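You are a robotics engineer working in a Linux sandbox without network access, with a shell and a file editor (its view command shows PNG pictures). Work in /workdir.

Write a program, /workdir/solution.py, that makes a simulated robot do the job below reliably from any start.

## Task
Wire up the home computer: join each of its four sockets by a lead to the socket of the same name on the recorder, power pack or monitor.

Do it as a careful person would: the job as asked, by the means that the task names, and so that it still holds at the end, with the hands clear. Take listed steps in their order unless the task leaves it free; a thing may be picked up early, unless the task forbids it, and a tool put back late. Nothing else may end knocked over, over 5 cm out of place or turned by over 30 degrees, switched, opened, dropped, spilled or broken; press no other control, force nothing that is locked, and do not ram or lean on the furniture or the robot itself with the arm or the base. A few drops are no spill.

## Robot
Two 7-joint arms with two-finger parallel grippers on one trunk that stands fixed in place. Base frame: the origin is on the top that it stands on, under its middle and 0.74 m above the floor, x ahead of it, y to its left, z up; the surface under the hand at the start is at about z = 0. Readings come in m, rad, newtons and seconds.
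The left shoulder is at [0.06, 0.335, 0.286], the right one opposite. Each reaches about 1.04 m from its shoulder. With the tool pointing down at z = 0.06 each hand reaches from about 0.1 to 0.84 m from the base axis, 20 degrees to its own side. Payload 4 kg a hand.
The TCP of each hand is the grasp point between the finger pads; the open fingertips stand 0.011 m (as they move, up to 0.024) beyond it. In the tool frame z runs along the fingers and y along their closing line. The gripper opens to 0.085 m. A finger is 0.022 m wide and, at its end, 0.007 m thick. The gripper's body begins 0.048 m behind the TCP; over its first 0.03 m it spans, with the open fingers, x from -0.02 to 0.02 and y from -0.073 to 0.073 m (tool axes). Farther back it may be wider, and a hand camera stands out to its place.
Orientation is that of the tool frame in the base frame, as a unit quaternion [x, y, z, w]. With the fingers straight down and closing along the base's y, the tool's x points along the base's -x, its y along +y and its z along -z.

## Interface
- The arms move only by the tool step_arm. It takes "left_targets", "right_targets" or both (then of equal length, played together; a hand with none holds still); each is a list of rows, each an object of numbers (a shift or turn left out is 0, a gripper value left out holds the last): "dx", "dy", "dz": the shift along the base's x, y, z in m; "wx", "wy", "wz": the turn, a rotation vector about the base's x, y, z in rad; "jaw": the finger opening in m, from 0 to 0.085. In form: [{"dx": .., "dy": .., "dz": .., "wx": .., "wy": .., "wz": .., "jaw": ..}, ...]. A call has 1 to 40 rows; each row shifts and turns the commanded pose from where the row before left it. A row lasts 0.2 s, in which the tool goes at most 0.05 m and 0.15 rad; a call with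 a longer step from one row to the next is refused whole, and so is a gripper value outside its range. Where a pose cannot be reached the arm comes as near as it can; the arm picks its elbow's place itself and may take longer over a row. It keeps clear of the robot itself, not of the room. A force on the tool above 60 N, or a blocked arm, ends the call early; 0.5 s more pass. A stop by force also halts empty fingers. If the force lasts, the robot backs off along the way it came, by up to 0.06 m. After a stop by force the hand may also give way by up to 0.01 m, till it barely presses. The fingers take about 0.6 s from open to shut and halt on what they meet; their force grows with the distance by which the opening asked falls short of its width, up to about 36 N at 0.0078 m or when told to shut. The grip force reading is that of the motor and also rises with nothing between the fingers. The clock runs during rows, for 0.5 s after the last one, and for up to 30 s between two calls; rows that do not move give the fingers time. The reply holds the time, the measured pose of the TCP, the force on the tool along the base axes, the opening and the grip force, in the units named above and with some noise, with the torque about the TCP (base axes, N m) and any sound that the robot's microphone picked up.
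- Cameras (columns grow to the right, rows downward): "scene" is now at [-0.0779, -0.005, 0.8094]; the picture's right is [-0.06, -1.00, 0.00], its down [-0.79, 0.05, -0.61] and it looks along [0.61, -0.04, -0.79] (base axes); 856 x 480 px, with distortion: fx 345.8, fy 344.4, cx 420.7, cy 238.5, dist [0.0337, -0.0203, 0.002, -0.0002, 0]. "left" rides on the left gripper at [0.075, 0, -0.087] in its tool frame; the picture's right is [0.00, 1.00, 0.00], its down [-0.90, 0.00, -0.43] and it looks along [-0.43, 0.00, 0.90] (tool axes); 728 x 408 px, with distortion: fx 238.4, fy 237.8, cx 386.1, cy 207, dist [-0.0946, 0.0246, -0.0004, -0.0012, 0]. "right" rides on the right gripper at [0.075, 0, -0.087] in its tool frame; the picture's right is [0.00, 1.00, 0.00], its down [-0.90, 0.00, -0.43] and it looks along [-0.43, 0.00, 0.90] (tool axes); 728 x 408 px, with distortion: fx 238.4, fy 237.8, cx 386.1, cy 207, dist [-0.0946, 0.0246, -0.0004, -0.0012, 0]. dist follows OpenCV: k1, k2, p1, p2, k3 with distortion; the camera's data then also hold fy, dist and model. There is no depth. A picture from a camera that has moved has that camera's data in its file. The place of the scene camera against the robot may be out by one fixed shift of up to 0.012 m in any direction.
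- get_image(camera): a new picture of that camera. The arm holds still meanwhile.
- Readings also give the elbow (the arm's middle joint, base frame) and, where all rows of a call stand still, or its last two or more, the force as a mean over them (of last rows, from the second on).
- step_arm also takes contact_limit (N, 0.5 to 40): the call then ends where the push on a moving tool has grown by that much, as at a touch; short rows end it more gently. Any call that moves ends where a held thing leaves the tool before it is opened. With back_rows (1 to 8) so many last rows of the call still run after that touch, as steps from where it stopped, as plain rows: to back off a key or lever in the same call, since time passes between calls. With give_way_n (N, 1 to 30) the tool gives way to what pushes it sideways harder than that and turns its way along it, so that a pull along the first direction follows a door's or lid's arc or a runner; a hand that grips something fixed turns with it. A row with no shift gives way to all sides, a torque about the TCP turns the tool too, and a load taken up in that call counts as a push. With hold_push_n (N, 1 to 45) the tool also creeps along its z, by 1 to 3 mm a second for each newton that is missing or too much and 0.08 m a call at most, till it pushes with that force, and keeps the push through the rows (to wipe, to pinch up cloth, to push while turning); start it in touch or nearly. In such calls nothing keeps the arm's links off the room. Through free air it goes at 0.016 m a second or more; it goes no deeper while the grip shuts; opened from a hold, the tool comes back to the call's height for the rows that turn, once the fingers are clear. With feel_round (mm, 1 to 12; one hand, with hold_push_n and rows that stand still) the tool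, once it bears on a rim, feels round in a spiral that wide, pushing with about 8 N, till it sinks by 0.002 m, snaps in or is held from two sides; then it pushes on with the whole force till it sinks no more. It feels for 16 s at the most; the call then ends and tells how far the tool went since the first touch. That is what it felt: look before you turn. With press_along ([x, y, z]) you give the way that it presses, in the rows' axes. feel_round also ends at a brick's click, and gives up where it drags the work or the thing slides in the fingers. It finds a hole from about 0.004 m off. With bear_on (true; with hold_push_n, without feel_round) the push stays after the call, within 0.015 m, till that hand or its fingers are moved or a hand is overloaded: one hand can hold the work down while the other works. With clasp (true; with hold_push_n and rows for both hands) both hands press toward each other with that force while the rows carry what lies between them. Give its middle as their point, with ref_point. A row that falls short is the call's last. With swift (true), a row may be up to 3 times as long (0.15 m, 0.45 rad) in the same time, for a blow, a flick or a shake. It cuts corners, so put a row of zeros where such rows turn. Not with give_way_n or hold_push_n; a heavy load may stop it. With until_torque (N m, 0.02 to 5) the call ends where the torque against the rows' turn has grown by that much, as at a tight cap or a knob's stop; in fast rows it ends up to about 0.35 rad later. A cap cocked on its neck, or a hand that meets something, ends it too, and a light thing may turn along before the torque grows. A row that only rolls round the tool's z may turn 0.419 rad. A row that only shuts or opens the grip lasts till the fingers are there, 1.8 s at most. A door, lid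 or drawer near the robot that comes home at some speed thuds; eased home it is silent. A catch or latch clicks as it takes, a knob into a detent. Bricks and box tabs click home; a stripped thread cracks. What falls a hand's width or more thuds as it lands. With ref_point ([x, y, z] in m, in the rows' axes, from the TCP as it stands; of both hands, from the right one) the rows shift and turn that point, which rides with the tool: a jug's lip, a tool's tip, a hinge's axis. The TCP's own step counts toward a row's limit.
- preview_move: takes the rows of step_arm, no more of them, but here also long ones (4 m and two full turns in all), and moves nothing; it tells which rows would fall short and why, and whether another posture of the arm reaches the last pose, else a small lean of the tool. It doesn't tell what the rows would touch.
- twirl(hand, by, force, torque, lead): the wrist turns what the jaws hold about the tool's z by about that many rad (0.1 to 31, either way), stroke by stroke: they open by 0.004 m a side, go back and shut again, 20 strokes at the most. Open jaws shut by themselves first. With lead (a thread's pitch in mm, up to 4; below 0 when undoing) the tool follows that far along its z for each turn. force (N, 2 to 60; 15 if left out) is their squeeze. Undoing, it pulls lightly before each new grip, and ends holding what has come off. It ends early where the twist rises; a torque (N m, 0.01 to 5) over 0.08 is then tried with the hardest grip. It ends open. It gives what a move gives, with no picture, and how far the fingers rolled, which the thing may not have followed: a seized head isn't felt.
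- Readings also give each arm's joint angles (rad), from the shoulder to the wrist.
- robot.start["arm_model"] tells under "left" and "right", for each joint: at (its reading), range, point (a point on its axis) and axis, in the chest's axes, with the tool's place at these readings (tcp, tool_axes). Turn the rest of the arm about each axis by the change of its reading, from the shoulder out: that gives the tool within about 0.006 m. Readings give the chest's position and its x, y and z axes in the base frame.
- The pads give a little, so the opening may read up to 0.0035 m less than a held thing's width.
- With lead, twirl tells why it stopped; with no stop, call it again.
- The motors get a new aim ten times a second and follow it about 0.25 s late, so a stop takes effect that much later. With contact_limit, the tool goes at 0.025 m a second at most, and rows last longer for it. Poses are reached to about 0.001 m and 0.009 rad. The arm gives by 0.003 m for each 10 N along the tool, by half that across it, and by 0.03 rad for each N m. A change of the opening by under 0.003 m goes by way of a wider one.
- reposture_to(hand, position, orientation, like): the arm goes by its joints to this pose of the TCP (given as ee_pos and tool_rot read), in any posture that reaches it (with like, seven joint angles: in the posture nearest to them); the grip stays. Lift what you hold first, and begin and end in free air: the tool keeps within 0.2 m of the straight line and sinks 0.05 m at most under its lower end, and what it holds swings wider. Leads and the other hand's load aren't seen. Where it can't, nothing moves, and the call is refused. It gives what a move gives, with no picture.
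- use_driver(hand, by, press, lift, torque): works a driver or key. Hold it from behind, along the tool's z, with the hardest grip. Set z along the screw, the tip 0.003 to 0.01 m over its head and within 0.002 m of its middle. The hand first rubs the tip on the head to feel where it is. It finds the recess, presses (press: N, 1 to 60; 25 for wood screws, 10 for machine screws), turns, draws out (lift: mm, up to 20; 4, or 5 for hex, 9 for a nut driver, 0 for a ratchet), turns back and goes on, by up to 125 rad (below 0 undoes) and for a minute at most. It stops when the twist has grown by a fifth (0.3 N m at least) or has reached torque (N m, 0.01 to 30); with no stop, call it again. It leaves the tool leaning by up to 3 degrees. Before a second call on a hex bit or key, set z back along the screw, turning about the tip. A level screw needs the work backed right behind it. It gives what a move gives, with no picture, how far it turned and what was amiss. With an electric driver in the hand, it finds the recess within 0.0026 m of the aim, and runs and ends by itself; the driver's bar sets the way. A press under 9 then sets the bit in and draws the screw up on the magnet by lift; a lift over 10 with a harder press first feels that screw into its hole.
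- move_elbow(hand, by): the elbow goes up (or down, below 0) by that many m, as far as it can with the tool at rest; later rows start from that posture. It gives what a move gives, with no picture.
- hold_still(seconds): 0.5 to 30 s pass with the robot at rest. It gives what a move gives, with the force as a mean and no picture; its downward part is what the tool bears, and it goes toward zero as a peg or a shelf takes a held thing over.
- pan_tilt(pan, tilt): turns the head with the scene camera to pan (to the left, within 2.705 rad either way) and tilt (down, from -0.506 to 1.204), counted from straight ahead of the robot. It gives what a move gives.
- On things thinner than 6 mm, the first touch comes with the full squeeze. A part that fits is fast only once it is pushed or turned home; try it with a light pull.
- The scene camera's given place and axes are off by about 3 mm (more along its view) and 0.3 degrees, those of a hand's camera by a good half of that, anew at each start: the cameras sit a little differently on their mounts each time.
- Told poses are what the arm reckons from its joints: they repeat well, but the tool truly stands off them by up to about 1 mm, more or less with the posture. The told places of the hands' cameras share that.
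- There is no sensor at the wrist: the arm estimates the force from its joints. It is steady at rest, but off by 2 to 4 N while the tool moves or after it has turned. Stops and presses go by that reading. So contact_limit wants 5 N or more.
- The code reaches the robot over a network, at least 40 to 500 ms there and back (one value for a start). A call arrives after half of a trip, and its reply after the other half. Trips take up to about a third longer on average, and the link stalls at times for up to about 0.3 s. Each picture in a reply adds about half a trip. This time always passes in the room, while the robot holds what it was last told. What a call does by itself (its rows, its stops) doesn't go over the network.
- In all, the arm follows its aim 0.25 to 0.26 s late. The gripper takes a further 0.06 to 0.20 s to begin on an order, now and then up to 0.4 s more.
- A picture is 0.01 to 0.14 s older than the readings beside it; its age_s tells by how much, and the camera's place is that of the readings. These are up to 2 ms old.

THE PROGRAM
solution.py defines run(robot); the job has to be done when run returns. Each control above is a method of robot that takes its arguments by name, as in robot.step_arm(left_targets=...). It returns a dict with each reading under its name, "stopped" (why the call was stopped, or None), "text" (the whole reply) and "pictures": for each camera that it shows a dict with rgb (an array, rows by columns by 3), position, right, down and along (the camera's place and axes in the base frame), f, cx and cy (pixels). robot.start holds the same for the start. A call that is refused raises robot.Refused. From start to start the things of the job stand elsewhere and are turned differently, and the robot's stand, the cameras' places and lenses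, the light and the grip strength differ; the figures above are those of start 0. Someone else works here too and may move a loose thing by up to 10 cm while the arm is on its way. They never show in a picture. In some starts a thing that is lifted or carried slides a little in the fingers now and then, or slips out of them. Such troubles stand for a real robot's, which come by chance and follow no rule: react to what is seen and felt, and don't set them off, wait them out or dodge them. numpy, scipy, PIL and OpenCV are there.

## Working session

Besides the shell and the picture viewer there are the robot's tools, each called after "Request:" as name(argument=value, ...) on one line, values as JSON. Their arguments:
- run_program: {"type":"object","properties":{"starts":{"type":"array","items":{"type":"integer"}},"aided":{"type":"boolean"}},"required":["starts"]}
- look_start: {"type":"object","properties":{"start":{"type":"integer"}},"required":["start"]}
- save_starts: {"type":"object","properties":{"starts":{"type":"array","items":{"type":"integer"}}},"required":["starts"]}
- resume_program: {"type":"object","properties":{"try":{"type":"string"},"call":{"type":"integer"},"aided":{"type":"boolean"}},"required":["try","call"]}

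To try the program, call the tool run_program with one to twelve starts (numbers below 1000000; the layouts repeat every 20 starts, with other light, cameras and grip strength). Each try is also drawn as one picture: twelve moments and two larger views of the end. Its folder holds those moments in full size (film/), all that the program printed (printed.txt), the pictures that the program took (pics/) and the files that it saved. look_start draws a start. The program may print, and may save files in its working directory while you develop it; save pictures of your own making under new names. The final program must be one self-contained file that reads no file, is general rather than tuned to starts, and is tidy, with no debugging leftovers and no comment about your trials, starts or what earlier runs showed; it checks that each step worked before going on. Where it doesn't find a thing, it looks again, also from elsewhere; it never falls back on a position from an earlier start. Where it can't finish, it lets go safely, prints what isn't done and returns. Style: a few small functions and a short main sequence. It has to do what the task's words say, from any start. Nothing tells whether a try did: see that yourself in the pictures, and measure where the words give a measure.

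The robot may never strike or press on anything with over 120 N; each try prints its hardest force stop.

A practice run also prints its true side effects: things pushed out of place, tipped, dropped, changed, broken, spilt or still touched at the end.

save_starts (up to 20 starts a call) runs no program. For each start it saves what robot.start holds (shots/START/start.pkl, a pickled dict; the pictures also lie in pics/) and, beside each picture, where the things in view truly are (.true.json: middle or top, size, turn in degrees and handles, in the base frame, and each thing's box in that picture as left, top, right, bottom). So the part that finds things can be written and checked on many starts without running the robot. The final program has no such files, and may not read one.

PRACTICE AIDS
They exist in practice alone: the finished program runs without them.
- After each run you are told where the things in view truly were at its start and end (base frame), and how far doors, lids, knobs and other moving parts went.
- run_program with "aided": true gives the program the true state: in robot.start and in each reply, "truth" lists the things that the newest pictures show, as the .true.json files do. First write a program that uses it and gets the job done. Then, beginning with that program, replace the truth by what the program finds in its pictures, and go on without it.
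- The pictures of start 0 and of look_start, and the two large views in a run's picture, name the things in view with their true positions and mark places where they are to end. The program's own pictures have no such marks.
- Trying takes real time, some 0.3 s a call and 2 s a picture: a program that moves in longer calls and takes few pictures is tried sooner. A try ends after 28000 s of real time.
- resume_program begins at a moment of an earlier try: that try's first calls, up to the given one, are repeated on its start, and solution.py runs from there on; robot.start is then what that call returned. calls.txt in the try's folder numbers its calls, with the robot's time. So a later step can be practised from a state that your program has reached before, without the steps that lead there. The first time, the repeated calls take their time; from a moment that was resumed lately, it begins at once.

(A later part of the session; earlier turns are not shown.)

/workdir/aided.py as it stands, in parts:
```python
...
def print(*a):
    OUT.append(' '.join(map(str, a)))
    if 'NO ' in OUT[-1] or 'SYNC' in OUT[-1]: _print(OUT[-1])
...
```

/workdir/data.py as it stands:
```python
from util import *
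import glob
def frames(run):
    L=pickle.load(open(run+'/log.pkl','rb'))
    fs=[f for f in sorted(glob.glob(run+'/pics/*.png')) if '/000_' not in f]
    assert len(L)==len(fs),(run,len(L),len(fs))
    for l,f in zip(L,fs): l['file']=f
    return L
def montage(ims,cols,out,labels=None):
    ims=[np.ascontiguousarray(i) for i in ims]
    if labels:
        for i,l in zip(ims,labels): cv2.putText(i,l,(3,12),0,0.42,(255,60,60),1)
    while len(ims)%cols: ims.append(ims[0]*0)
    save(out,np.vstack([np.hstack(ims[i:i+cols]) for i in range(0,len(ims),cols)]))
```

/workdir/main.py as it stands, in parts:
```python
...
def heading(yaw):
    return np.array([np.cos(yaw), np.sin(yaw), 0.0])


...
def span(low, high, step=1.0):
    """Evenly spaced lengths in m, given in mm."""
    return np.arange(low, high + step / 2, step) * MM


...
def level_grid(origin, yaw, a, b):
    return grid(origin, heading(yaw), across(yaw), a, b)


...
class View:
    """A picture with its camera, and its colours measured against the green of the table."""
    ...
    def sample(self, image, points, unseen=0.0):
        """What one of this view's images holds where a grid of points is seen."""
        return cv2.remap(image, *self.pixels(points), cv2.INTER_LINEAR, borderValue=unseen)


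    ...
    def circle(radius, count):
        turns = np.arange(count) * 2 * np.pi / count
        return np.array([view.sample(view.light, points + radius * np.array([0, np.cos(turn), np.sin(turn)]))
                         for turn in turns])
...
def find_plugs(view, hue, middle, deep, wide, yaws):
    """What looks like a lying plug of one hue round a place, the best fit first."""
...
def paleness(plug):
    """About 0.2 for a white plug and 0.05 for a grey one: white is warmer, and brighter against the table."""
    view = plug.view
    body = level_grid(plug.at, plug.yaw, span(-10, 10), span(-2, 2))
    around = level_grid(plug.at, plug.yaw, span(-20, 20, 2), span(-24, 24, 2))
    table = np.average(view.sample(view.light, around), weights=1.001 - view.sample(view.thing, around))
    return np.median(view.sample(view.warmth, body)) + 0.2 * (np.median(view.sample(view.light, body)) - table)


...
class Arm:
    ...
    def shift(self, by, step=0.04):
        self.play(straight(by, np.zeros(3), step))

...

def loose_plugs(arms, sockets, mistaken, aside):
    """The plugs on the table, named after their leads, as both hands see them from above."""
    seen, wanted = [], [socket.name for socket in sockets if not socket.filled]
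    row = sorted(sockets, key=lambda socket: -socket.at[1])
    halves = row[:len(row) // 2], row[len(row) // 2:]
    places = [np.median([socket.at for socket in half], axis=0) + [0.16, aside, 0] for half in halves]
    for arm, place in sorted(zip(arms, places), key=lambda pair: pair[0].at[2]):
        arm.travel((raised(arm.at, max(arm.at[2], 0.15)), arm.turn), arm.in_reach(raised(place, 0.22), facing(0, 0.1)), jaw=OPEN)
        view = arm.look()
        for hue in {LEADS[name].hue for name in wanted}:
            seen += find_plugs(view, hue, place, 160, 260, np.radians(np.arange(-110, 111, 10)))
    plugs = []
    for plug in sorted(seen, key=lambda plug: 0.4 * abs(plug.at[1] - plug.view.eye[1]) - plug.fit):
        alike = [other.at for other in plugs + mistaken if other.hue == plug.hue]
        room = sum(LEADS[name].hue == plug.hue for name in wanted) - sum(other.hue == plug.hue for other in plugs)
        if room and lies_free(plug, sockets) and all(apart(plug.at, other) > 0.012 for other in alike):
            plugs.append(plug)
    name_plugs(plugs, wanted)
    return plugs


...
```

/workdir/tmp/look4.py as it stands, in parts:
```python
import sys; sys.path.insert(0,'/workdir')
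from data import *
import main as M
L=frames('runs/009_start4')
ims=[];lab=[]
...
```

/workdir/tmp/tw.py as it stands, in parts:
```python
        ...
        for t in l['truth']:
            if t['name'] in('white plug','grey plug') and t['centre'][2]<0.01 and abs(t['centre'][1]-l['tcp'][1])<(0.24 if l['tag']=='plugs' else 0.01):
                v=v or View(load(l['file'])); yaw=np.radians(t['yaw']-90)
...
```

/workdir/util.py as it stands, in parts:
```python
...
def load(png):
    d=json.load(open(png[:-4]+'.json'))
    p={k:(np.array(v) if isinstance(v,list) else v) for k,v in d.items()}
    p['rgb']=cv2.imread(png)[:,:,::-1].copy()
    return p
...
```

Request:
save_starts(starts=[120,121,122,123,124,125,126,127,128,129,130,131,132,133,134,135,136,137,138,139])

```text
shots/120: start.pkl, pics/000_scene.true.json, pics/000_right.true.json, pics/000_left.true.json
shots/121: start.pkl, pics/000_scene.true.json, pics/000_right.true.json, pics/000_left.true.json
shots/122: start.pkl, pics/000_scene.true.json, pics/000_right.true.json, pics/000_left.true.json
shots/123: start.pkl, pics/000_scene.true.json, pics/000_right.true.json, pics/000_left.true.json
shots/124: start.pkl, pics/000_scene.true.json, pics/000_right.true.json, pics/000_left.true.json
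shots/125: start.pkl, pics/000_scene.true.json, pics/000_right.true.json, pics/000_left.true.json
shots/126: start.pkl, pics/000_scene.true.json, pics/000_right.true.json, pics/000_left.true.json
shots/127: start.pkl, pics/000_scene.true.json, pics/000_right.true.json, pics/000_left.true.json
shots/128: start.pkl, pics/000_scene.true.json, pics/000_right.true.json, pics/000_left.true.json
shots/129: start.pkl, pics/000_scene.true.json, pics/000_right.true.json, pics/000_left.true.json
shots/130: start.pkl, pics/000_scene.true.json, pics/000_right.true.json, pics/000_left.true.json
shots/131: start.pkl, pics/000_scene.true.json, pics/000_right.true.json, pics/000_left.true.json
shots/132: start.pkl, pics/000_scene.true.json, pics/000_right.true.json, pics/000_left.true.json
shots/133: start.pkl, pics/000_scene.true.json, pics/000_right.true.json, pics/000_left.true.json
shots/134: start.pkl, pics/000_scene.true.json, pics/000_right.true.json, pics/000_left.true.json
shots/135: start.pkl, pics/000_scene.true.json, pics/000_right.true.json, pics/000_left.true.json
shots/136: start.pkl, pics/000_scene.true.json, pics/000_right.true.json, pics/000_left.true.json
shots/137: start.pkl, pics/000_scene.true.json, pics/000_right.true.json, pics/000_left.true.json
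shots/138: start.pkl, pics/000_scene.true.json, pics/000_right.true.json, pics/000_left.true.json
shots/139: start.pkl, pics/000_scene.true.json, pics/000_right.true.json, pics/000_left.true.json
```

```bash
cd /workdir && cat > tmp/pale.py <<'E'
import sys; sys.path.insert(0,'/workdir')
from data import *
import main as M, json
from multiprocessing import Pool
def items():
    for r in sorted(glob.glob('runs/00[6789]*')):
        L=frames(r); k=0
        for l in L:
            t=l['tag']
            kind='hover' if 'hover' in t else 'over' if ('loose_plugs' in t or t.split()[0]=='plugs') else None
            if kind and (l['n']<230 if 'n' in l and '009_start4' in r else True): yield r[5:],kind,l['file'],l['truth']
    for d in sorted(glob.glob('shots/*')):
        for h in ('left','right'):
            f=f'{d}/pics/000_{h}.png'; T=json.load(open(f[:-4]+'.true.json'))
            yield d,'start',f,T if isinstance(T,list) else T['things']
def one(a):
    run,kind,f,T=a
    p=load(f); v=M.View(p); out=[]
    for t in T:
        if t['name'] in('white plug','grey plug') and t['centre'][2]<0.012:
            yaw=np.radians(t['yaw']-90); g=np.array(t['centre'])+0.001*M.heading(yaw)
            if kind=='hover' and np.linalg.norm((v.eye-0.075*M.heading(yaw)-g)[:2])>0.02: continue
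            if abs(g[1]-v.eye[1])>0.27: continue
            P=M.find_plugs(v,'plain',g,8,8,yaw+np.radians(np.arange(-10,11,5)))
            if not P or P[0].fit<0.6: continue
            q=P[0]
            body = M.level_grid(q.at, q.yaw, M.span(-10, 10), M.span(-2, 2))
            around = M.level_grid(q.at, q.yaw, M.span(-20, 20, 2), M.span(-24, 24, 2))
            w=1.001 - v.sample(v.thing, around)
            rgb=np.float32(p['rgb'])
            B=np.median(v.sample(rgb,body).reshape(-1,3),axis=0); Tb=np.average(v.sample(rgb,around).reshape(-1,3),axis=0,weights=w.ravel())
            out.append(dict(run=run,kind=kind,f=f,white=t['name'][0]=='w',B=B,T=Tb,warm=float(np.median(v.sample(v.warmth,body))),
                 bright=float(np.median(v.sample(v.light,body))-np.average(v.sample(v.light,around),weights=w)),at=q.at,yaw=q.yaw,fit=q.fit,eye=v.eye))
    return out
if __name__=='__main__':
    with Pool(2) as P: R=sum(P.map(one,list(items()),chunksize=8),[])
    pickle.dump(R,open('tmp/pale.pkl','wb')); print(len(R))
E
time python3 tmp/pale.py; cat > tmp/pale2.py <<'E'
import pickle,numpy as np,cv2
R=pickle.load(open('tmp/pale.pkl','rb'))
ims=[]
for kind in ('start','over','hover'):
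    im=np.full((500,520,3),255,np.uint8)
    for x in np.arange(-0.4,1.01,0.2): cv2.line(im,(int((x+0.45)*340),0),(int((x+0.45)*340),500),(220,220,220)); cv2.putText(im,f'{x:.1f}',(int((x+0.45)*340),495),0,0.35,(0,0,0))
    for y in np.arange(-0.15,0.26,0.05): cv2.line(im,(0,int(300-y*1100)),(520,int(300-y*1100)),(220,220,220)); cv2.putText(im,f'{y:.2f}',(0,int(300-y*1100)),0,0.35,(0,0,0))
    for r in R:
        if r['kind']==kind: cv2.circle(im,(int((r['bright']+0.45)*340),int(300-r['warm']*1100)),2,((0,0,255) if r['B'].max()<245 else (0,160,255)) if r['white'] else (255,0,0),-1)
    cv2.putText(im,kind,(200,14),0,0.5,(0,0,0)); ims.append(im)
cv2.imwrite('tmp/a.png',np.hstack(ims))
E
python3 tmp/pale2.py
```

```text
721
real	0m34.288s
user	1m3.109s
sys	0m2.803s
```

View /workdir/tmp/a.png

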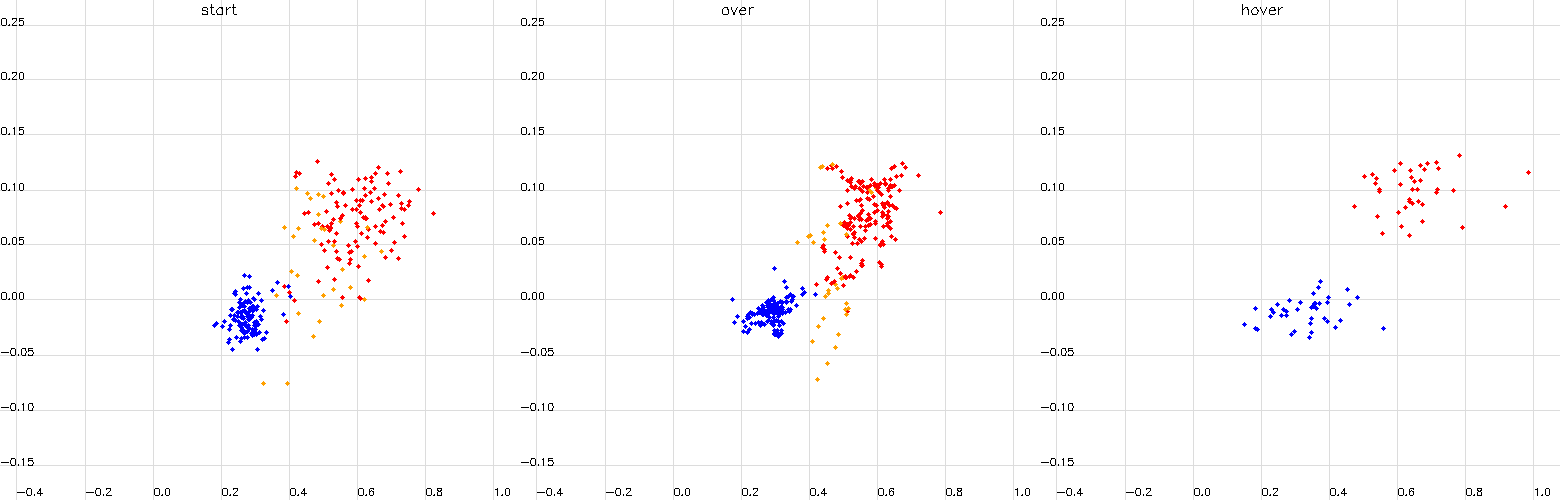

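```bash
cd /workdir && cat > tmp/pale3.py <<'E'
import pickle,numpy as np,cv2
R=pickle.load(open('tmp/pale.pkl','rb'))
ims=[]
for kind in ('start','over','hover'):
    im=np.full((500,520,3),255,np.uint8)
    for x in range(100,261,20): cv2.line(im,(int((x-90)*3),0),(int((x-90)*3),500),(220,220,220)); cv2.putText(im,f'{x}',(int((x-90)*3),495),0,0.35,(0,0,0))
    for y in np.arange(-0.05,0.36,0.05): cv2.line(im,(0,int(420-y*1100)),(520,int(420-y*1100)),(220,220,220)); cv2.putText(im,f'{y:.2f}',(0,int(420-y*1100)),0,0.35,(0,0,0))
    for r in R:
        if r['kind']==kind: cv2.circle(im,(int((r['B'].max()-90)*3),int(420-(r['warm']+0.2*r['bright'])*1100)),2,(0,0,255) if r['white'] else (255,0,0),-1)
    cv2.putText(im,kind,(200,14),0,0.5,(0,0,0)); ims.append(im)
cv2.imwrite('tmp/a.png',np.hstack(ims))
for a in (0.2,0.3,0.4):
  for lo,hi,g in ((200,250,0.1),(210,250,0.15),(200,255,0.2),(190,255,0.2),(180,255,0.2),(215,245,0.15)):
    s=lambda r:r['warm']+a*r['bright']+g*np.clip((r['B'].max()-lo)/(hi-lo),0,1)
    print(a,lo,hi,g,[(k,round(float(max(s(r) for r in R if r['kind']==k and not r['white'])),3),round(float(min(s(r) for r in R if r['kind']==k and r['white'])),3)) for k in('start','over','hover')])
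E
python3 tmp/pale3.py
```

```text
0.2 200 250 0.1 [('start', 0.122, 0.089), ('over', 0.091, 0.113), ('hover', 0.101, 0.172)]
0.2 210 250 0.15 [('start', 0.122, 0.1), ('over', 0.089, 0.127), ('hover', 0.101, 0.172)]
0.2 200 255 0.2 [('start', 0.157, 0.136), ('over', 0.118, 0.127), ('hover', 0.101, 0.172)]
0.2 190 255 0.2 [('start', 0.176, 0.16), ('over', 0.139, 0.158), ('hover', 0.101, 0.172)]
0.2 180 255 0.2 [('start', 0.189, 0.177), ('over', 0.155, 0.18), ('hover', 0.101, 0.18)]
0.2 215 245 0.15 [('start', 0.111, 0.09), ('over', 0.089, 0.125), ('hover', 0.101, 0.172)]
0.3 200 250 0.1 [('start', 0.157, 0.122), ('over', 0.131, 0.155), ('hover', 0.147, 0.227)]
0.3 210 250 0.15 [('start', 0.157, 0.139), ('over', 0.131, 0.18), ('hover', 0.147, 0.227)]
0.3 200 255 0.2 [('start', 0.192, 0.175), ('over', 0.15, 0.18), ('hover', 0.147, 0.227)]
0.3 190 255 0.2 [('start', 0.211, 0.199), ('over', 0.171, 0.211), ('hover', 0.147, 0.227)]
0.3 180 255 0.2 [('start', 0.225, 0.216), ('over', 0.187, 0.234), ('hover', 0.147, 0.227)]
0.3 215 245 0.15 [('start', 0.146, 0.128), ('over', 0.131, 0.173), ('hover', 0.147, 0.227)]
0.4 200 250 0.1 [('start', 0.192, 0.154), ('over', 0.173, 0.198), ('hover', 0.197, 0.275)]
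0.4 210 250 0.15 [('start', 0.192, 0.178), ('over', 0.173, 0.227), ('hover', 0.197, 0.275)]
0.4 200 255 0.2 [('start', 0.227, 0.214), ('over', 0.182, 0.233), ('hover', 0.197, 0.275)]
0.4 190 255 0.2 [('start', 0.246, 0.237), ('over', 0.203, 0.264), ('hover', 0.197, 0.275)]
0.4 180 255 0.2 [('start', 0.26, 0.254), ('over', 0.219, 0.287), ('hover', 0.197, 0.275)]
0.4 215 245 0.15 [('start', 0.181, 0.167), ('over', 0.173, 0.221), ('hover', 0.197, 0.275)]
```

View /workdir/tmp/a.png

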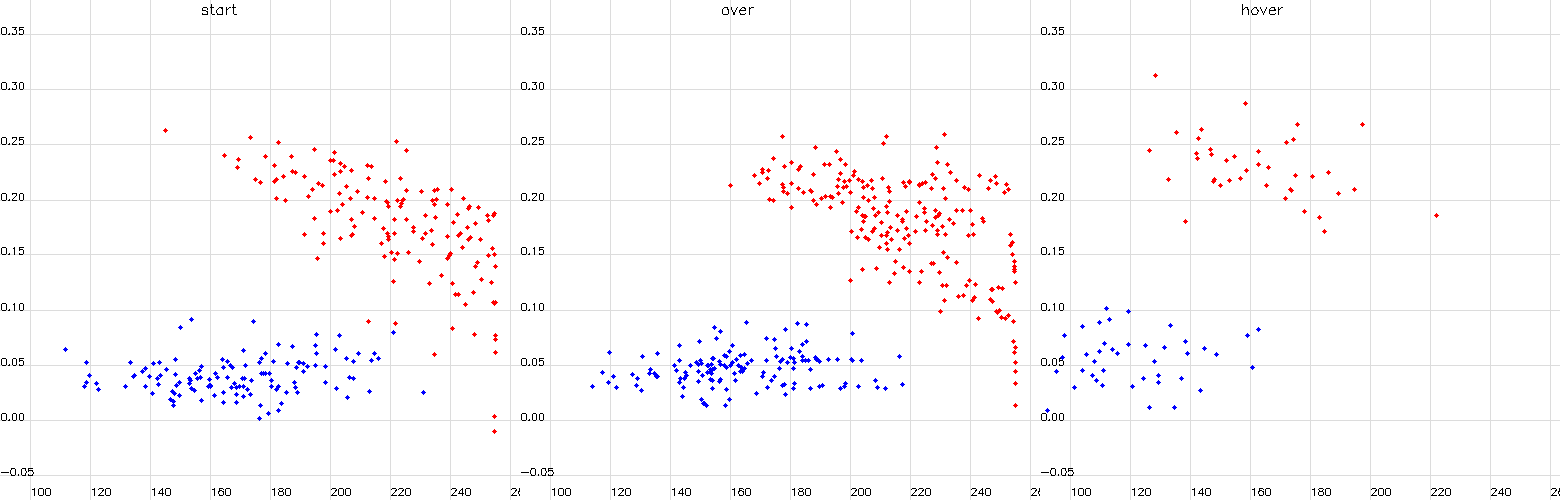

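```bash
cd /workdir && n=$(grep -n "SETBACK" runs/009_start1/out.txt | head -1 | cut -d: -f1); sed -n "$((n-42)),$((n+8))p" runs/009_start1/out.txt | cut -c1-190; for s in 1 6 7 11 14; do echo == $s; grep -E "^## (next_job|grip|free_spot|hover None)|SETB" runs/009_start$s/out.txt | grep -v "grip True" | cut -c1-150; done
```

```text
148 picture left work/loose_plugs 
## loose_plugs [Plug(EAR [ 0.5115 -0.1175] yaw=0 fit=0.92 crowd=0.000 pale=0.124), Plug(POWER [ 0.619 -0.089] yaw=30 fit=0.94 crowd=0.154), Plug(VIDEO [ 0.538 -0.078] yaw=0 fit=0.84 crowd=0.
## next_job [Plug(VIDEO [0.539 0.317] yaw=0 fit=0.83 crowd=0.065), Socket(VIDEO [0.417 0.329] 0.0 open)]
149 r park/travel            t=191.3 at=[ 0.4995 -0.3293  0.28  ] cmd=[ -70.1 -110.8   59.7] short=[ 0.2 -0.4  0.1] F=[6.6, 7.5, 4.7] w=0.0852   
150 l inspect/travel         t=193.4 at=[0.4763 0.3297 0.1   ] cmd=[ -91.5  224.  -119.6] short=[ 0.7 -0.4  0.2] F=[-2.1, -2.2, 1.8] w=0.0852   
151 picture left work/inspect 
## inspect Socket(VIDEO [0.416 0.328] -1.5 open)
152 l hover/travel           t=195.2 at=[0.541  0.3167 0.0867] cmd=[ 63.7 -12.7 -14. ] short=[-1.   0.3 -0.7] F=[-2.2, -2.2, 0.6] w=0.0503   
153 picture left work/hover 
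## hover Plug(VIDEO [0.538 0.317] yaw=0 fit=0.93 crowd=0.003)
154 l grip/travel            t=196.4 at=[0.5388 0.3173 0.0763] cmd=[ -2.    0.3 -10.7] short=[ 0.2 -0.3 -0.3] F=[-2.7, -1.6, -0.1] w=0.0224   
155 l grip/travel            t=198.6 at=[0.5391 0.3171 0.0254] cmd=[  0.2  -0.3 -50.3] short=[-0.1 -0.1  0.6] F=[-1.5, -2.8, 0.9] w=0.0224   
156 l grip/set_jaw           t=199.6 at=[0.5391 0.3172 0.0253] cmd=[0 0 0] short=[ 0.  -0.1  0.1] F=[-1.4, -2.6, 1.4] w=0.0121   
## grip True
157 l carry/travel           t=201.4 at=[0.5386 0.3173 0.0938] cmd=[ 0.   0.  68.7] short=[ 0.5 -0.1  0.2] F=[-2.3, -1.6, 1.0] w=0.0116   
158 l carry/travel           t=202.9 at=[0.4648 0.3266 0.0936] cmd=[-73.6   9.4   0.2] short=[0.2 0.1 0.4] F=[-2.3, -2.7, -0.6] w=0.0116   
159 l carry/travel           t=204.5 at=[0.4654 0.3266 0.0522] cmd=[  0.2   0.1 -42.3] short=[-0.4  0.1 -0.9] F=[-4.3, -0.7, 0.8] w=0.0116   
160 picture left plug_in/line_up 
## held_sideways -0.00030000000000003445
161 l line_up/shift          t=205.9 at=[0.4484 0.3283 0.0513] cmd=[-17.2   1.1  -0.9] short=[-0.2 -0.6  0. ] F=[-1.9, -1.6, 1.1] w=0.0116   
162 l push_home/shift        t=206.9 at=[0.4456 0.3282 0.0511] cmd=[-2.5  0.1  0. ] short=[0.3 0.2 0.2] F=[-2.2, -1.6, 1.7] w=0.0116   
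163 l push_home/shift        t=207.9 at=[0.4431 0.3275 0.0508] cmd=[-2.5  0.1  0. ] short=[0.  0.8 0.3] F=[-2.7, -2.1, -0.1] w=0.0116   
164 l push_home/shift        t=208.8 at=[0.4411 0.3277 0.0508] cmd=[-2.5  0.1  0. ] short=[-0.5 -0.1  0. ] F=[-2.6, -1.8, -0.2] w=0.0116   
165 l push_home/shift        t=209.8 at=[0.4399 0.3282 0.0501] cmd=[-2.5  0.1  0. ] short=[-1.3 -0.4  0.7] F=[1.1, -1.5, -0.6] w=0.0116   
166 l push_home/shift        t=210.8 at=[0.4394 0.3284 0.0504] cmd=[-2.5  0.1  0. ] short=[-2.  -0.1 -0.3] F=[2.8, -1.1, -3.0] w=0.0116   
167 l push_home/shift        t=211.6 at=[0.4367 0.3283 0.0513] cmd=[-10.5   0.3   0. ] short=[-7.8  0.4 -0.9] F=[13.7, -0.9, -5.1] w=0.0116   
168 l push_home/shift        t=212.8 at=[0.4371 0.3283 0.0507] cmd=[11.3 -0.3  0. ] short=[10.9 -0.3  0.6] F=[-2.6, -2.2, 0.2] w=0.0116   
169 l push_home/shift        t=213.9 at=[0.4373 0.3283 0.0505] cmd=[ 3.  -0.1  0. ] short=[ 2.8 -0.1  0.2] F=[-8.1, -0.2, 2.4] w=0.0116   
170 l push_home/shift        t=214.7 at=[0.4372 0.3283 0.0507] cmd=[-3.   0.1  0. ] short=[-2.9  0.1 -0.2] F=[-4.4, -1.5, 1.0] w=0.0116   
171 l push_home/shift        t=215.5 at=[0.4361 0.3287 0.052 ] cmd=[-13.5   0.4   0. ] short=[-12.4  -0.   -1.3] F=[13.7, -3.2, -3.6] w=0.0116   
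172 l push_home/shift        t=216.9 at=[0.4366 0.3287 0.0515] cmd=[12.9 -0.3  0. ] short=[12.4 -0.3  0.5] F=[-3.0, -1.1, 3.8] w=0.0116   
173 l push_home/shift        t=218.1 at=[0.4369 0.3284 0.0515] cmd=[ 3.  -0.1  0. ] short=[2.7 0.2 0. ] F=[-6.4, -0.1, 5.8] w=0.0116   
174 l push_home/shift        t=218.8 at=[0.4368 0.3284 0.0517] cmd=[-3.   0.1  0. ] short=[-2.9  0.1 -0.2] F=[-3.2, -0.4, 2.2] w=0.0116   
175 l push_home/shift        t=219.6 at=[0.4355 0.3283 0.0525] cmd=[-13.3   0.3   0. ] short=[-12.    0.4  -0.8] F=[15.5, -3.7, -4.5] w=0.0116   
176 l push_home/shift        t=221.0 at=[0.4363 0.3286 0.0518] cmd=[12.7 -0.3  0. ] short=[11.9 -0.6  0.7] F=[-1.8, -0.2, 2.1] w=0.0116   
177 l push_home/shift        t=222.2 at=[0.4365 0.3286 0.0517] cmd=[ 3.  -0.1  0. ] short=[ 2.8 -0.1  0.1] F=[-3.8, -1.3, 3.7] w=0.0116   
178 l push_home/shift        t=222.9 at=[0.4364 0.3286 0.0518] cmd=[-3.   0.1  0. ] short=[-2.9  0.1 -0.1] F=[-1.3, -1.7, 2.7] w=0.0116   
179 l push_home/shift        t=223.7 at=[0.4353 0.3287 0.0529] cmd=[-13.1   0.3   0. ] short=[-12.    0.2  -1.1] F=[16.2, -2.7, -1.3] w=0.0116   
180 l push_home/shift        t=225.1 at=[0.436  0.3283 0.0519] cmd=[12.9 -0.3  0. ] short=[12.2  0.1  1. ] F=[-1.4, -1.5, 3.4] w=0.0116   
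181 l push_home/shift        t=226.3 at=[0.4361 0.3283 0.0518] cmd=[ 3.  -0.1  0. ] short=[ 2.9 -0.1  0.1] F=[-4.1, -1.2, 4.6] w=0.0116   
182 l push_home/shift        t=227.0 at=[0.436  0.3283 0.0519] cmd=[-3.   0.1  0. ] short=[-2.9  0.1 -0.1] F=[-1.9, -1.6, 4.0] w=0.0116   
183 l push_home/shift        t=229.2 at=[0.47   0.3275 0.0509] cmd=[35.  -0.9  0. ] short=[ 1.  -0.1  1. ] F=[-2.2, -2.9, -0.5] w=0.0116   
SETBACK in push_home the plug has not gone home in the VIDEO socket
184 l carry/travel           t=230.6 at=[0.4707 0.3276 0.094 ] cmd=[ 0.   0.  43.1] short=[-0.7 -0.1  0. ] F=[-2.2, -2.7, -0.2] w=0.0116   
185 l carry/travel           t=232.2 at=[0.5389 0.3169 0.0937] cmd=[ 68.4 -10.4   0. ] short=[0.2 0.3 0.3] F=[-3.6, -1.6, 0.8] w=0.0116   
186 l carry/travel           t=234.2 at=[0.5388 0.3167 0.0307] cmd=[  0.2   0.3 -66.4] short=[ 0.3  0.5 -3.4] F=[-4.0, -2.0, 8.3] w=0.0116   
187 l let_go/set_jaw         t=236.1 at=[0.5387 0.3167 0.0307] cmd=[0 0 0] short=[0.1 0.  0. ] F=[-2.0, -2.7, 0.9] w=0.0216   
188 l let_go/shift           t=237.6 at=[0.5388 0.3166 0.0878] cmd=[-0.2 -0.5 60. ] short=[-0.3 -0.4  2.9] F=[-3.0, -2.0, 0.5] w=0.0216   
189 l straighten_up/shift    t=239.6 at=[0.5389 0.3161 0.3608] cmd=[  0.    0.  272.2] short=[-0.1  0.5 -0.8] F=[-0.7, -1.5, 1.3] w=0.0216   
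190 l recover/straighten_up  t=240.7 at=[0.4995 0.2998 0.3606] cmd=[0 0 0] short=[39.4 16.3  0.2] F=[-3.0, -1.5, -0.5] w=0.0216   [0.063, 0.304, -0.003, 1.321, 0.002, 1.513, -0.066]
191 r straighten_up/shift    t=241.7 at=[ 0.4995 -0.3292  0.3604] cmd=[ 0.  0. 80.] short=[-0.1 -0.2 -0.4] F=[5.2, 6.5, 4.3] w=0.0852   
== 1
## next_job [Plug(MIC [ 0.507 -0.316] yaw=-20 fit=0.81 crowd=0.000 pale=0.028), Socket(MIC [ 0.413 -0.27 ] 0.0 open)]
## next_job [Plug(EAR [ 0.5105 -0.356 ] yaw=0 fit=0.88 crowd=0.000 pale=0.159), Socket(EAR [ 0.414 -0.331] 0.0 open)]
## next_job [Plug(POWER [0.5555 0.1585] yaw=10 fit=0.83 crowd=0.005), Socket(POWER [0.408 0.162] 0.0 open)]
## next_job [Plug(MIC [ 0.5475 -0.175 ] yaw=-30 fit=0.76 crowd=0.000 pale=0.027), Socket(MIC [ 0.411 -0.164] 0.0 open)]
## next_job [Plug(VIDEO [0.539 0.317] yaw=0 fit=0.83 crowd=0.065), Socket(VIDEO [0.417 0.329] 0.0 open)]
SETBACK in push_home the plug has not gone home in the VIDEO socket
## next_job [Plug(VIDEO [0.5395 0.3165] yaw=0 fit=0.87 crowd=0.032), Socket(VIDEO [0.417 0.329] 0.0 open)]
## next_job [Plug(VIDEO [ 0.5365 -0.0805] yaw=0 fit=0.81 crowd=0.007), Socket(VIDEO [0.406 0.046] 0.0 open)]
## next_job [Plug(EAR [ 0.5115 -0.1175] yaw=0 fit=0.90 crowd=0.000 pale=0.122), Socket(EAR [ 0.407 -0.106] 0.0 open)]
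## next_job [Plug(POWER [ 0.6185 -0.0885] yaw=30 fit=0.82 crowd=0.001), Socket(POWER [ 0.406 -0.015] 0.0 open)]
== 6
## next_job [Plug(EAR [ 0.477  -0.4245] yaw=-20 fit=0.81 crowd=0.005 pale=0.233), Socket(EAR [ 0.409 -0.374] 0.0 open)]
## next_job [Plug(MIC [ 0.478  -0.3325] yaw=0 fit=0.82 crowd=0.000 pale=0.062), Socket(MIC [ 0.409 -0.315] 0.0 open)]
## next_job [Plug(POWER [0.4825 0.245 ] yaw=-10 fit=0.81 crowd=0.017), Socket(POWER [0.404 0.116] 0.0 open)]
## next_job [Plug(POWER [ 0.4655 -0.003 ] yaw=-40 fit=0.91 crowd=0.002), Socket(POWER [ 0.419 -0.058] 0.0 open)]
## next_job [Plug(VIDEO [0.5485 0.29  ] yaw=-10 fit=0.86 crowd=0.047), Socket(VIDEO [0.406 0.272] 0.0 open)]
## next_job [Plug(EAR [ 0.5525 -0.196 ] yaw=-20 fit=0.77 crowd=0.088 pale=0.223), None]
## free_spot [ 0.5545 -0.17    0.006 ]
## next_job [Plug(MIC [ 0.4765 -0.198 ] yaw=0 fit=0.84 crowd=0.000 pale=0.075), Socket(MIC [ 0.423 -0.206] 0.0 open)]
## next_job [Plug(EAR [ 0.554  -0.1655] yaw=-20 fit=0.88 crowd=0.000 pale=0.214), Socket(EAR [ 0.423 -0.147] 0.0 open)]
## next_job [Plug(VIDEO [ 0.502 -0.093] yaw=0 fit=0.81 crowd=0.127), Socket(VIDEO [0.417 0.   ] 0.0 open)]
== 7
## next_job [Plug(EAR [ 0.5355 -0.405 ] yaw=-10 fit=0.90 crowd=0.000 pale=0.206), Socket(EAR [ 0.453 -0.389] 0.0 open)]
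## next_job [Plug(MIC [ 0.53  -0.346] yaw=0 fit=0.77 crowd=0.000 pale=0.051), Socket(MIC [ 0.452 -0.327] 0.0 open)]
## next_job [Plug(POWER [0.5815 0.2335] yaw=-10 fit=0.89 crowd=0.010), Socket(POWER [0.474 0.115] 0.0 open)]
## next_job [Plug(EAR [ 0.584  -0.1665] yaw=-10 fit=0.91 crowd=0.000 pale=0.168), Socket(EAR [ 0.466 -0.152] 0.0 open)]
## next_job [Plug(VIDEO [0.6085 0.1785] yaw=0 fit=0.87 crowd=0.022), Socket(VIDEO [0.468 0.281] 0.0 open)]
## next_job [Plug(POWER [ 0.5365 -0.0165] yaw=-30 fit=0.81 crowd=0.015), Socket(POWER [ 0.474 -0.057] 0.0 open)]
## next_job [Plug(VIDEO [ 0.595  -0.2085] yaw=10 fit=0.80 crowd=0.045), Socket(VIDEO [0.473 0.002] 0.0 open)]
## free_spot [ 0.577  -0.2685  0.006 ]
## next_job [Plug(MIC [ 0.523  -0.2105] yaw=-10 fit=0.76 crowd=0.000 pale=0.053), Socket(MIC [ 0.466 -0.213] 0.0 open)]
## next_job [Plug(VIDEO [ 0.57   -0.2615] yaw=50 fit=0.87 crowd=0.032), Socket(VIDEO [ 0.46  -0.001] 0.0 open)]
== 11
## next_job [Plug(EAR [ 0.5255 -0.3665] yaw=20 fit=0.91 crowd=0.000 pale=0.207), Socket(EAR [ 0.405 -0.325] 0.0 open)]
## next_job [Plug(POWER [0.531 0.258] yaw=0 fit=0.89 crowd=0.007), Socket(POWER [0.427 0.167] 0.0 open)]
## next_job [Plug(MIC [ 0.5195 -0.2135] yaw=-20 fit=0.84 crowd=0.000 pale=0.047), Socket(MIC [ 0.406 -0.264] 0.0 open)]
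## next_job [Plug(EAR [ 0.4505 -0.134 ] yaw=10 fit=0.87 crowd=0.000 pale=0.191), Socket(EAR [ 0.412 -0.097] 0.0 open)]
## next_job [Plug(VIDEO [0.52   0.3685] yaw=-20 fit=0.70 crowd=0.048), Socket(VIDEO [0.421 0.335] 0.0 open)]
## next_job [Plug(VIDEO [ 0.4795 -0.0235] yaw=0 fit=0.81 crowd=0.019), Socket(VIDEO [0.411 0.051] 0.0 open)]
## next_job [Plug(MIC [ 0.573 -0.089] yaw=-60 fit=0.85 crowd=0.054 pale=0.056), Socket(MIC [ 0.405 -0.155] 0.0 open)]
## free_spot [ 0.579 -0.071  0.006]
## next_job [Plug(POWER [0.4675 0.027 ] yaw=-30 fit=0.89 crowd=0.008), Socket(POWER [ 0.411 -0.008] 0.0 open)]
## next_job [Plug(MIC [ 0.5725 -0.067 ] yaw=-60 fit=0.85 crowd=0.000 pale=0.048), Socket(MIC [ 0.403 -0.155] 0.5 open)]
== 14
## next_job [Plug(MIC [ 0.488  -0.3395] yaw=10 fit=0.81 crowd=0.000 pale=0.026), Socket(MIC [ 0.42  -0.278] 0.0 open)]
## next_job [Plug(EAR [ 0.489  -0.3885] yaw=0 fit=0.77 crowd=0.005 pale=0.210), Socket(EAR [ 0.422 -0.337] 0.0 open)]
## next_job [Plug(POWER [0.5005 0.227 ] yaw=-10 fit=0.91 crowd=0.001), Socket(POWER [0.413 0.149] 0.0 open)]
## next_job [Plug(VIDEO [0.5335 0.305 ] yaw=-10 fit=0.80 crowd=0.042), Socket(VIDEO [0.417 0.312] 0.0 open)]
## next_job [Plug(POWER [ 0.4585 -0.021 ] yaw=-20 fit=0.84 crowd=0.017), Socket(POWER [ 0.406 -0.009] 0.0 open)]
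## next_job [Plug(VIDEO [ 0.4985 -0.0865] yaw=-10 fit=0.75 crowd=0.032), Socket(VIDEO [0.406 0.051] 0.0 open)]
## next_job [Plug(EAR [ 0.5115 -0.1455] yaw=-10 fit=0.79 crowd=0.001 pale=0.171), Socket(EAR [ 0.406 -0.099] 0.0 open)]
## next_job [Plug(MIC [ 0.464  -0.2045] yaw=30 fit=0.85 crowd=0.000 pale=0.043), Socket(MIC [ 0.403 -0.159] 0.0 open)]
```

```bash
cd /workdir && n=$(grep -n "SETBACK" runs/009_start1/out.txt | head -1 | cut -d: -f1); sed -n "$((n+26)),$((n+62))p" runs/009_start1/out.txt | cut -c1-170; cat > tmp/strokes.py <<'E'
import sys,re,glob
for r in sys.argv[1:]:
    out=[];cur=[]
    for l in open(r+'/out.txt'):
        m=re.search(r'push_home/shift.*at=\[\s*(\S+)\s+(\S+)\s+(\S+)\s*\] cmd=\[\s*(\S+).*F=\[([^,]+),',l)
        if m and float(m[4])<-6: cur.append(f"{float(m[1])*1000:.1f}/{float(m[5]):.0f}N"+('*' if 'snap' in l else ''))
        if l.startswith('## push_home'):
            m=re.search(r'Socket\((\w+) \[\s*(\S+)\s+(\S+)',l); out.append(f"{m[1]}@{float(m[2])*1000:.0f}: "+' '.join(cur)); cur=[]
        if l.startswith('SETBACK'): out.append(l.strip()[11:]+' '+' '.join(cur)); cur=[]
    print(r, ' | '.join(out[:14]))
E
python3 tmp/strokes.py runs/008* runs/009*
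```

```text
206 r park/travel            t=264.4 at=[ 0.4998 -0.3302  0.2792] cmd=[ -69.8 -171.4   59.1] short=[ 0.3 -0.   0.5] F=[4.8, 7.4, 5.6] w=0.0852   
207 l inspect/travel         t=266.3 at=[0.4762 0.3294 0.1004] cmd=[ -90.5  165.1 -119.8] short=[ 0.7 -0.2 -0.3] F=[-1.5, -1.8, 1.2] w=0.0852   
208 picture left work/inspect 
## inspect Socket(VIDEO [0.416 0.328] -1.5 open)
209 l hover/travel           t=268.1 at=[0.5411 0.3157 0.0856] cmd=[ 64.3 -12.9 -14.4] short=[-0.6  0.8  0.4] F=[-2.3, -2.6, 1.2] w=0.05   
210 picture left work/hover 
## hover Plug(VIDEO [0.5385 0.3165] yaw=4 fit=0.93 crowd=0.004)
211 l grip/travel            t=269.4 at=[0.5394 0.3175 0.0764] cmd=[-1.6  0.9 -9.6] short=[ 0.1 -0.9 -0.4] F=[-2.9, -2.6, 1.3] w=0.0219   
212 l grip/travel            t=271.6 at=[0.5394 0.3166 0.0257] cmd=[  0.1  -0.9 -50.4] short=[ 0.1 -0.   0.3] F=[-3.0, -1.7, 1.5] w=0.0219   
213 l grip/set_jaw           t=272.7 at=[0.5394 0.3166 0.0257] cmd=[0 0 0] short=[0. 0. 0.] F=[-2.8, -1.2, 1.1] w=0.0116   
## grip True
214 l carry/travel           t=274.5 at=[0.5399 0.3165 0.0944] cmd=[ 0.   0.  68.3] short=[-0.5  0.1 -0.4] F=[-2.1, -0.9, 0.9] w=0.0116   
215 l carry/travel           t=276.1 at=[0.465  0.3266 0.0939] cmd=[-74.9  10.2  -0.4] short=[-0.   0.1  0.1] F=[-2.4, -2.0, 1.2] w=0.0116   
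216 l carry/travel           t=277.7 at=[0.4647 0.327  0.0517] cmd=[ -0.    0.1 -42.2] short=[ 0.3 -0.3  0. ] F=[-2.1, -2.2, 0.7] w=0.0116   
217 picture left plug_in/line_up 
## held_sideways -0.0007500000000000329
218 l line_up/shift          t=279.1 at=[0.4491 0.3277 0.0519] cmd=[-15.7   0.9   0. ] short=[-0.1  0.2 -0.2] F=[-0.7, -3.1, 1.5] w=0.0116   
219 l push_home/shift        t=280.1 at=[0.4468 0.3277 0.0513] cmd=[-2.5  0.1  0. ] short=[-0.2  0.1  0.6] F=[-3.3, -2.0, 0.1] w=0.0116   
220 l push_home/shift        t=281.0 at=[0.4445 0.328  0.0524] cmd=[-2.5  0.1  0. ] short=[-0.2 -0.2 -1.1] F=[-2.1, -2.9, 0.5] w=0.0116   
221 l push_home/shift        t=282.0 at=[0.4422 0.3282 0.0516] cmd=[-2.5  0.1  0. ] short=[-0.2 -0.1  0.8] F=[-0.4, -3.4, -2.0] w=0.0116   
222 l push_home/shift        t=283.0 at=[0.4411 0.3282 0.0515] cmd=[-2.5  0.1  0. ] short=[-1.4  0.1  0.1] F=[1.6, -0.7, 0.1] w=0.0116   
223 l push_home/shift        t=284.0 at=[0.4396 0.3281 0.0515] cmd=[-2.5  0.1  0. ] short=[-1.   0.2  0. ] F=[2.0, -0.7, -0.9] w=0.0116   
224 l push_home/shift        t=284.8 at=[0.4332 0.3284 0.0519] cmd=[-11.    0.3   0. ] short=[-4.6 -0.  -0.4] F=[7.6, -1.7, -2.8] w=0.0116 ['heard: snap']  
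225 l push_home/shift        t=285.7 at=[0.4335 0.3284 0.0515] cmd=[ 7.6 -0.2  0. ] short=[ 7.3 -0.2  0.4] F=[-1.4, 0.8, 1.2] w=0.0116   
226 l push_home/shift        t=286.9 at=[0.4337 0.3284 0.0514] cmd=[ 3.  -0.1  0. ] short=[ 2.8 -0.1  0.1] F=[-5.7, -1.3, 0.8] w=0.0116   
227 l push_home/shift        t=287.9 at=[0.4336 0.3284 0.0515] cmd=[-3.   0.1  0. ] short=[-2.9  0.1 -0.1] F=[-2.7, -1.3, 0.8] w=0.0116   
## push_home Socket(VIDEO [0.416 0.328] -1.5 open)
228 l let_go/set_jaw         t=288.9 at=[0.434  0.3285 0.0515] cmd=[0 0 0] short=[-0.4 -0.1  0. ] F=[-1.2, -1.0, 1.6] w=0.0224   
229 l let_go/shift           t=290.5 at=[0.4331 0.3286 0.1122] cmd=[-0.1 -0.2 60. ] short=[ 0.8 -0.3 -0.7] F=[-2.7, -1.2, 2.0] w=0.0224   
230 l inspect/travel         t=292.1 at=[0.4761 0.3256 0.0995] cmd=[ 42.9  -2.2 -12.2] short=[-0.1  0.8  0.5] F=[-2.8, -2.1, 1.0] w=0.0852   
231 picture left plug_in/inspect 
## inspect Socket(VIDEO [0.416 0.328] -1.5 F)
232 l loose_plugs/travel     t=294.6 at=[0.5678 0.1646 0.2202] cmd=[  91.4 -161.1  120.5] short=[-0.3 -0.1 -0.2] F=[-1.2, -2.0, 0.5] w=0.0852   
233 picture left work/loose_plugs 
234 r loose_plugs/travel     t=297.4 at=[ 0.5697 -0.1586  0.2201] cmd=[ 69.7 171.7 -59.2] short=[-0.3 -0.1 -0.1] F=[5.9, 7.2, 4.9] w=0.0852   
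235 picture right work/loose_plugs 
## loose_plugs [Plug(EAR [ 0.5125 -0.1175] yaw=0 fit=0.90 crowd=0.000 pale=0.122), Plug(POWER [ 0.6185 -0.0885] yaw=30 fit=0.86 crowd=0.141), Plug(VIDEO [ 0.5365 -0.0805]
runs/008_start13 POWER@465: 479.9/16N* | MIC@422: 438.5/11N 431.0/7N* | EAR@417: 432.9/6N 425.6/6N 421.3/14N* | EAR@421: 436.4/9N* | MIC@418: 432.0/11N* | VIDEO@415: 432.4/17N* | POWER@420: 433.1/16N* | VIDEO@420: 434.1/11N 424.8/11N 419.4/18N*
runs/009_start1 MIC@414: 430.3/14N 422.6/14N* | EAR@408: 423.0/16N* | POWER@409: 422.0/8N* | MIC@411: 425.6/14N* | push_home the plug has not gone home in the VIDEO socket 436.7/14N 436.1/14N 435.5/16N 435.3/16N | VIDEO@416: 433.2/8N* | VIDEO@406: 418.9/9N* | EAR@408: 423.2/13N | POWER@406: 420.9/19N*
runs/009_start11 EAR@404: 422.5/11N 418.4/14N* | POWER@425: 436.7/6N* | MIC@403: 418.7/14N* | EAR@404: 417.7/14N* | VIDEO@420: 434.3/8N* | VIDEO@408: 423.1/11N* | POWER@408: 422.3/10N* | MIC@403: 418.1/15N*
runs/009_start14 MIC@420: 436.6/2N 427.2/4N 424.3/11N 420.4/10N* | EAR@407: 427.2/9N | POWER@413: 425.0/5N* | VIDEO@417: 433.3/7N* | POWER@406: 419.1/7N* | VIDEO@405: 420.3/8N* | EAR@403: 418.2/8N* | MIC@402: 417.7/7N*
runs/009_start4 MIC@414: 427.1/10N* | EAR@414: 428.4/13N* | POWER@419: 433.3/10N | POWER@411: 425.6/12N* | VIDEO@427: 441.3/12N* | VIDEO@410: 426.7/11N | next_job no plug is seen for the open sockets  | next_job no plug is seen for the open sockets  | next_job no plug is seen for the open sockets  | next_job no plug is seen for the open sockets  | next_job no plug is seen for the open sockets  | next_job no plug is seen for the open sockets  | next_job no plug is seen for the open sockets  | next_job no plug is seen for the open sockets 
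runs/009_start6 EAR@408: 420.2/17N* | MIC@408: 422.0/17N* | POWER@406: 420.3/9N* | POWER@421: 433.5/13N* | VIDEO@407: 420.5/9N* | MIC@422: 437.9/11N* | EAR@421: 433.5/13N* | VIDEO@418: 428.7/8N*
runs/009_start7 EAR@454: 470.5/13N* | MIC@452: 467.8/14N* | POWER@472: 485.8/12N* | EAR@466: 480.1/12N* | VIDEO@467: 481.8/14N* | POWER@463: 478.4/13N* | MIC@462: 475.5/9N 469.5/15N* | VIDEO@456: 472.2/11N 468.3/17N*
```

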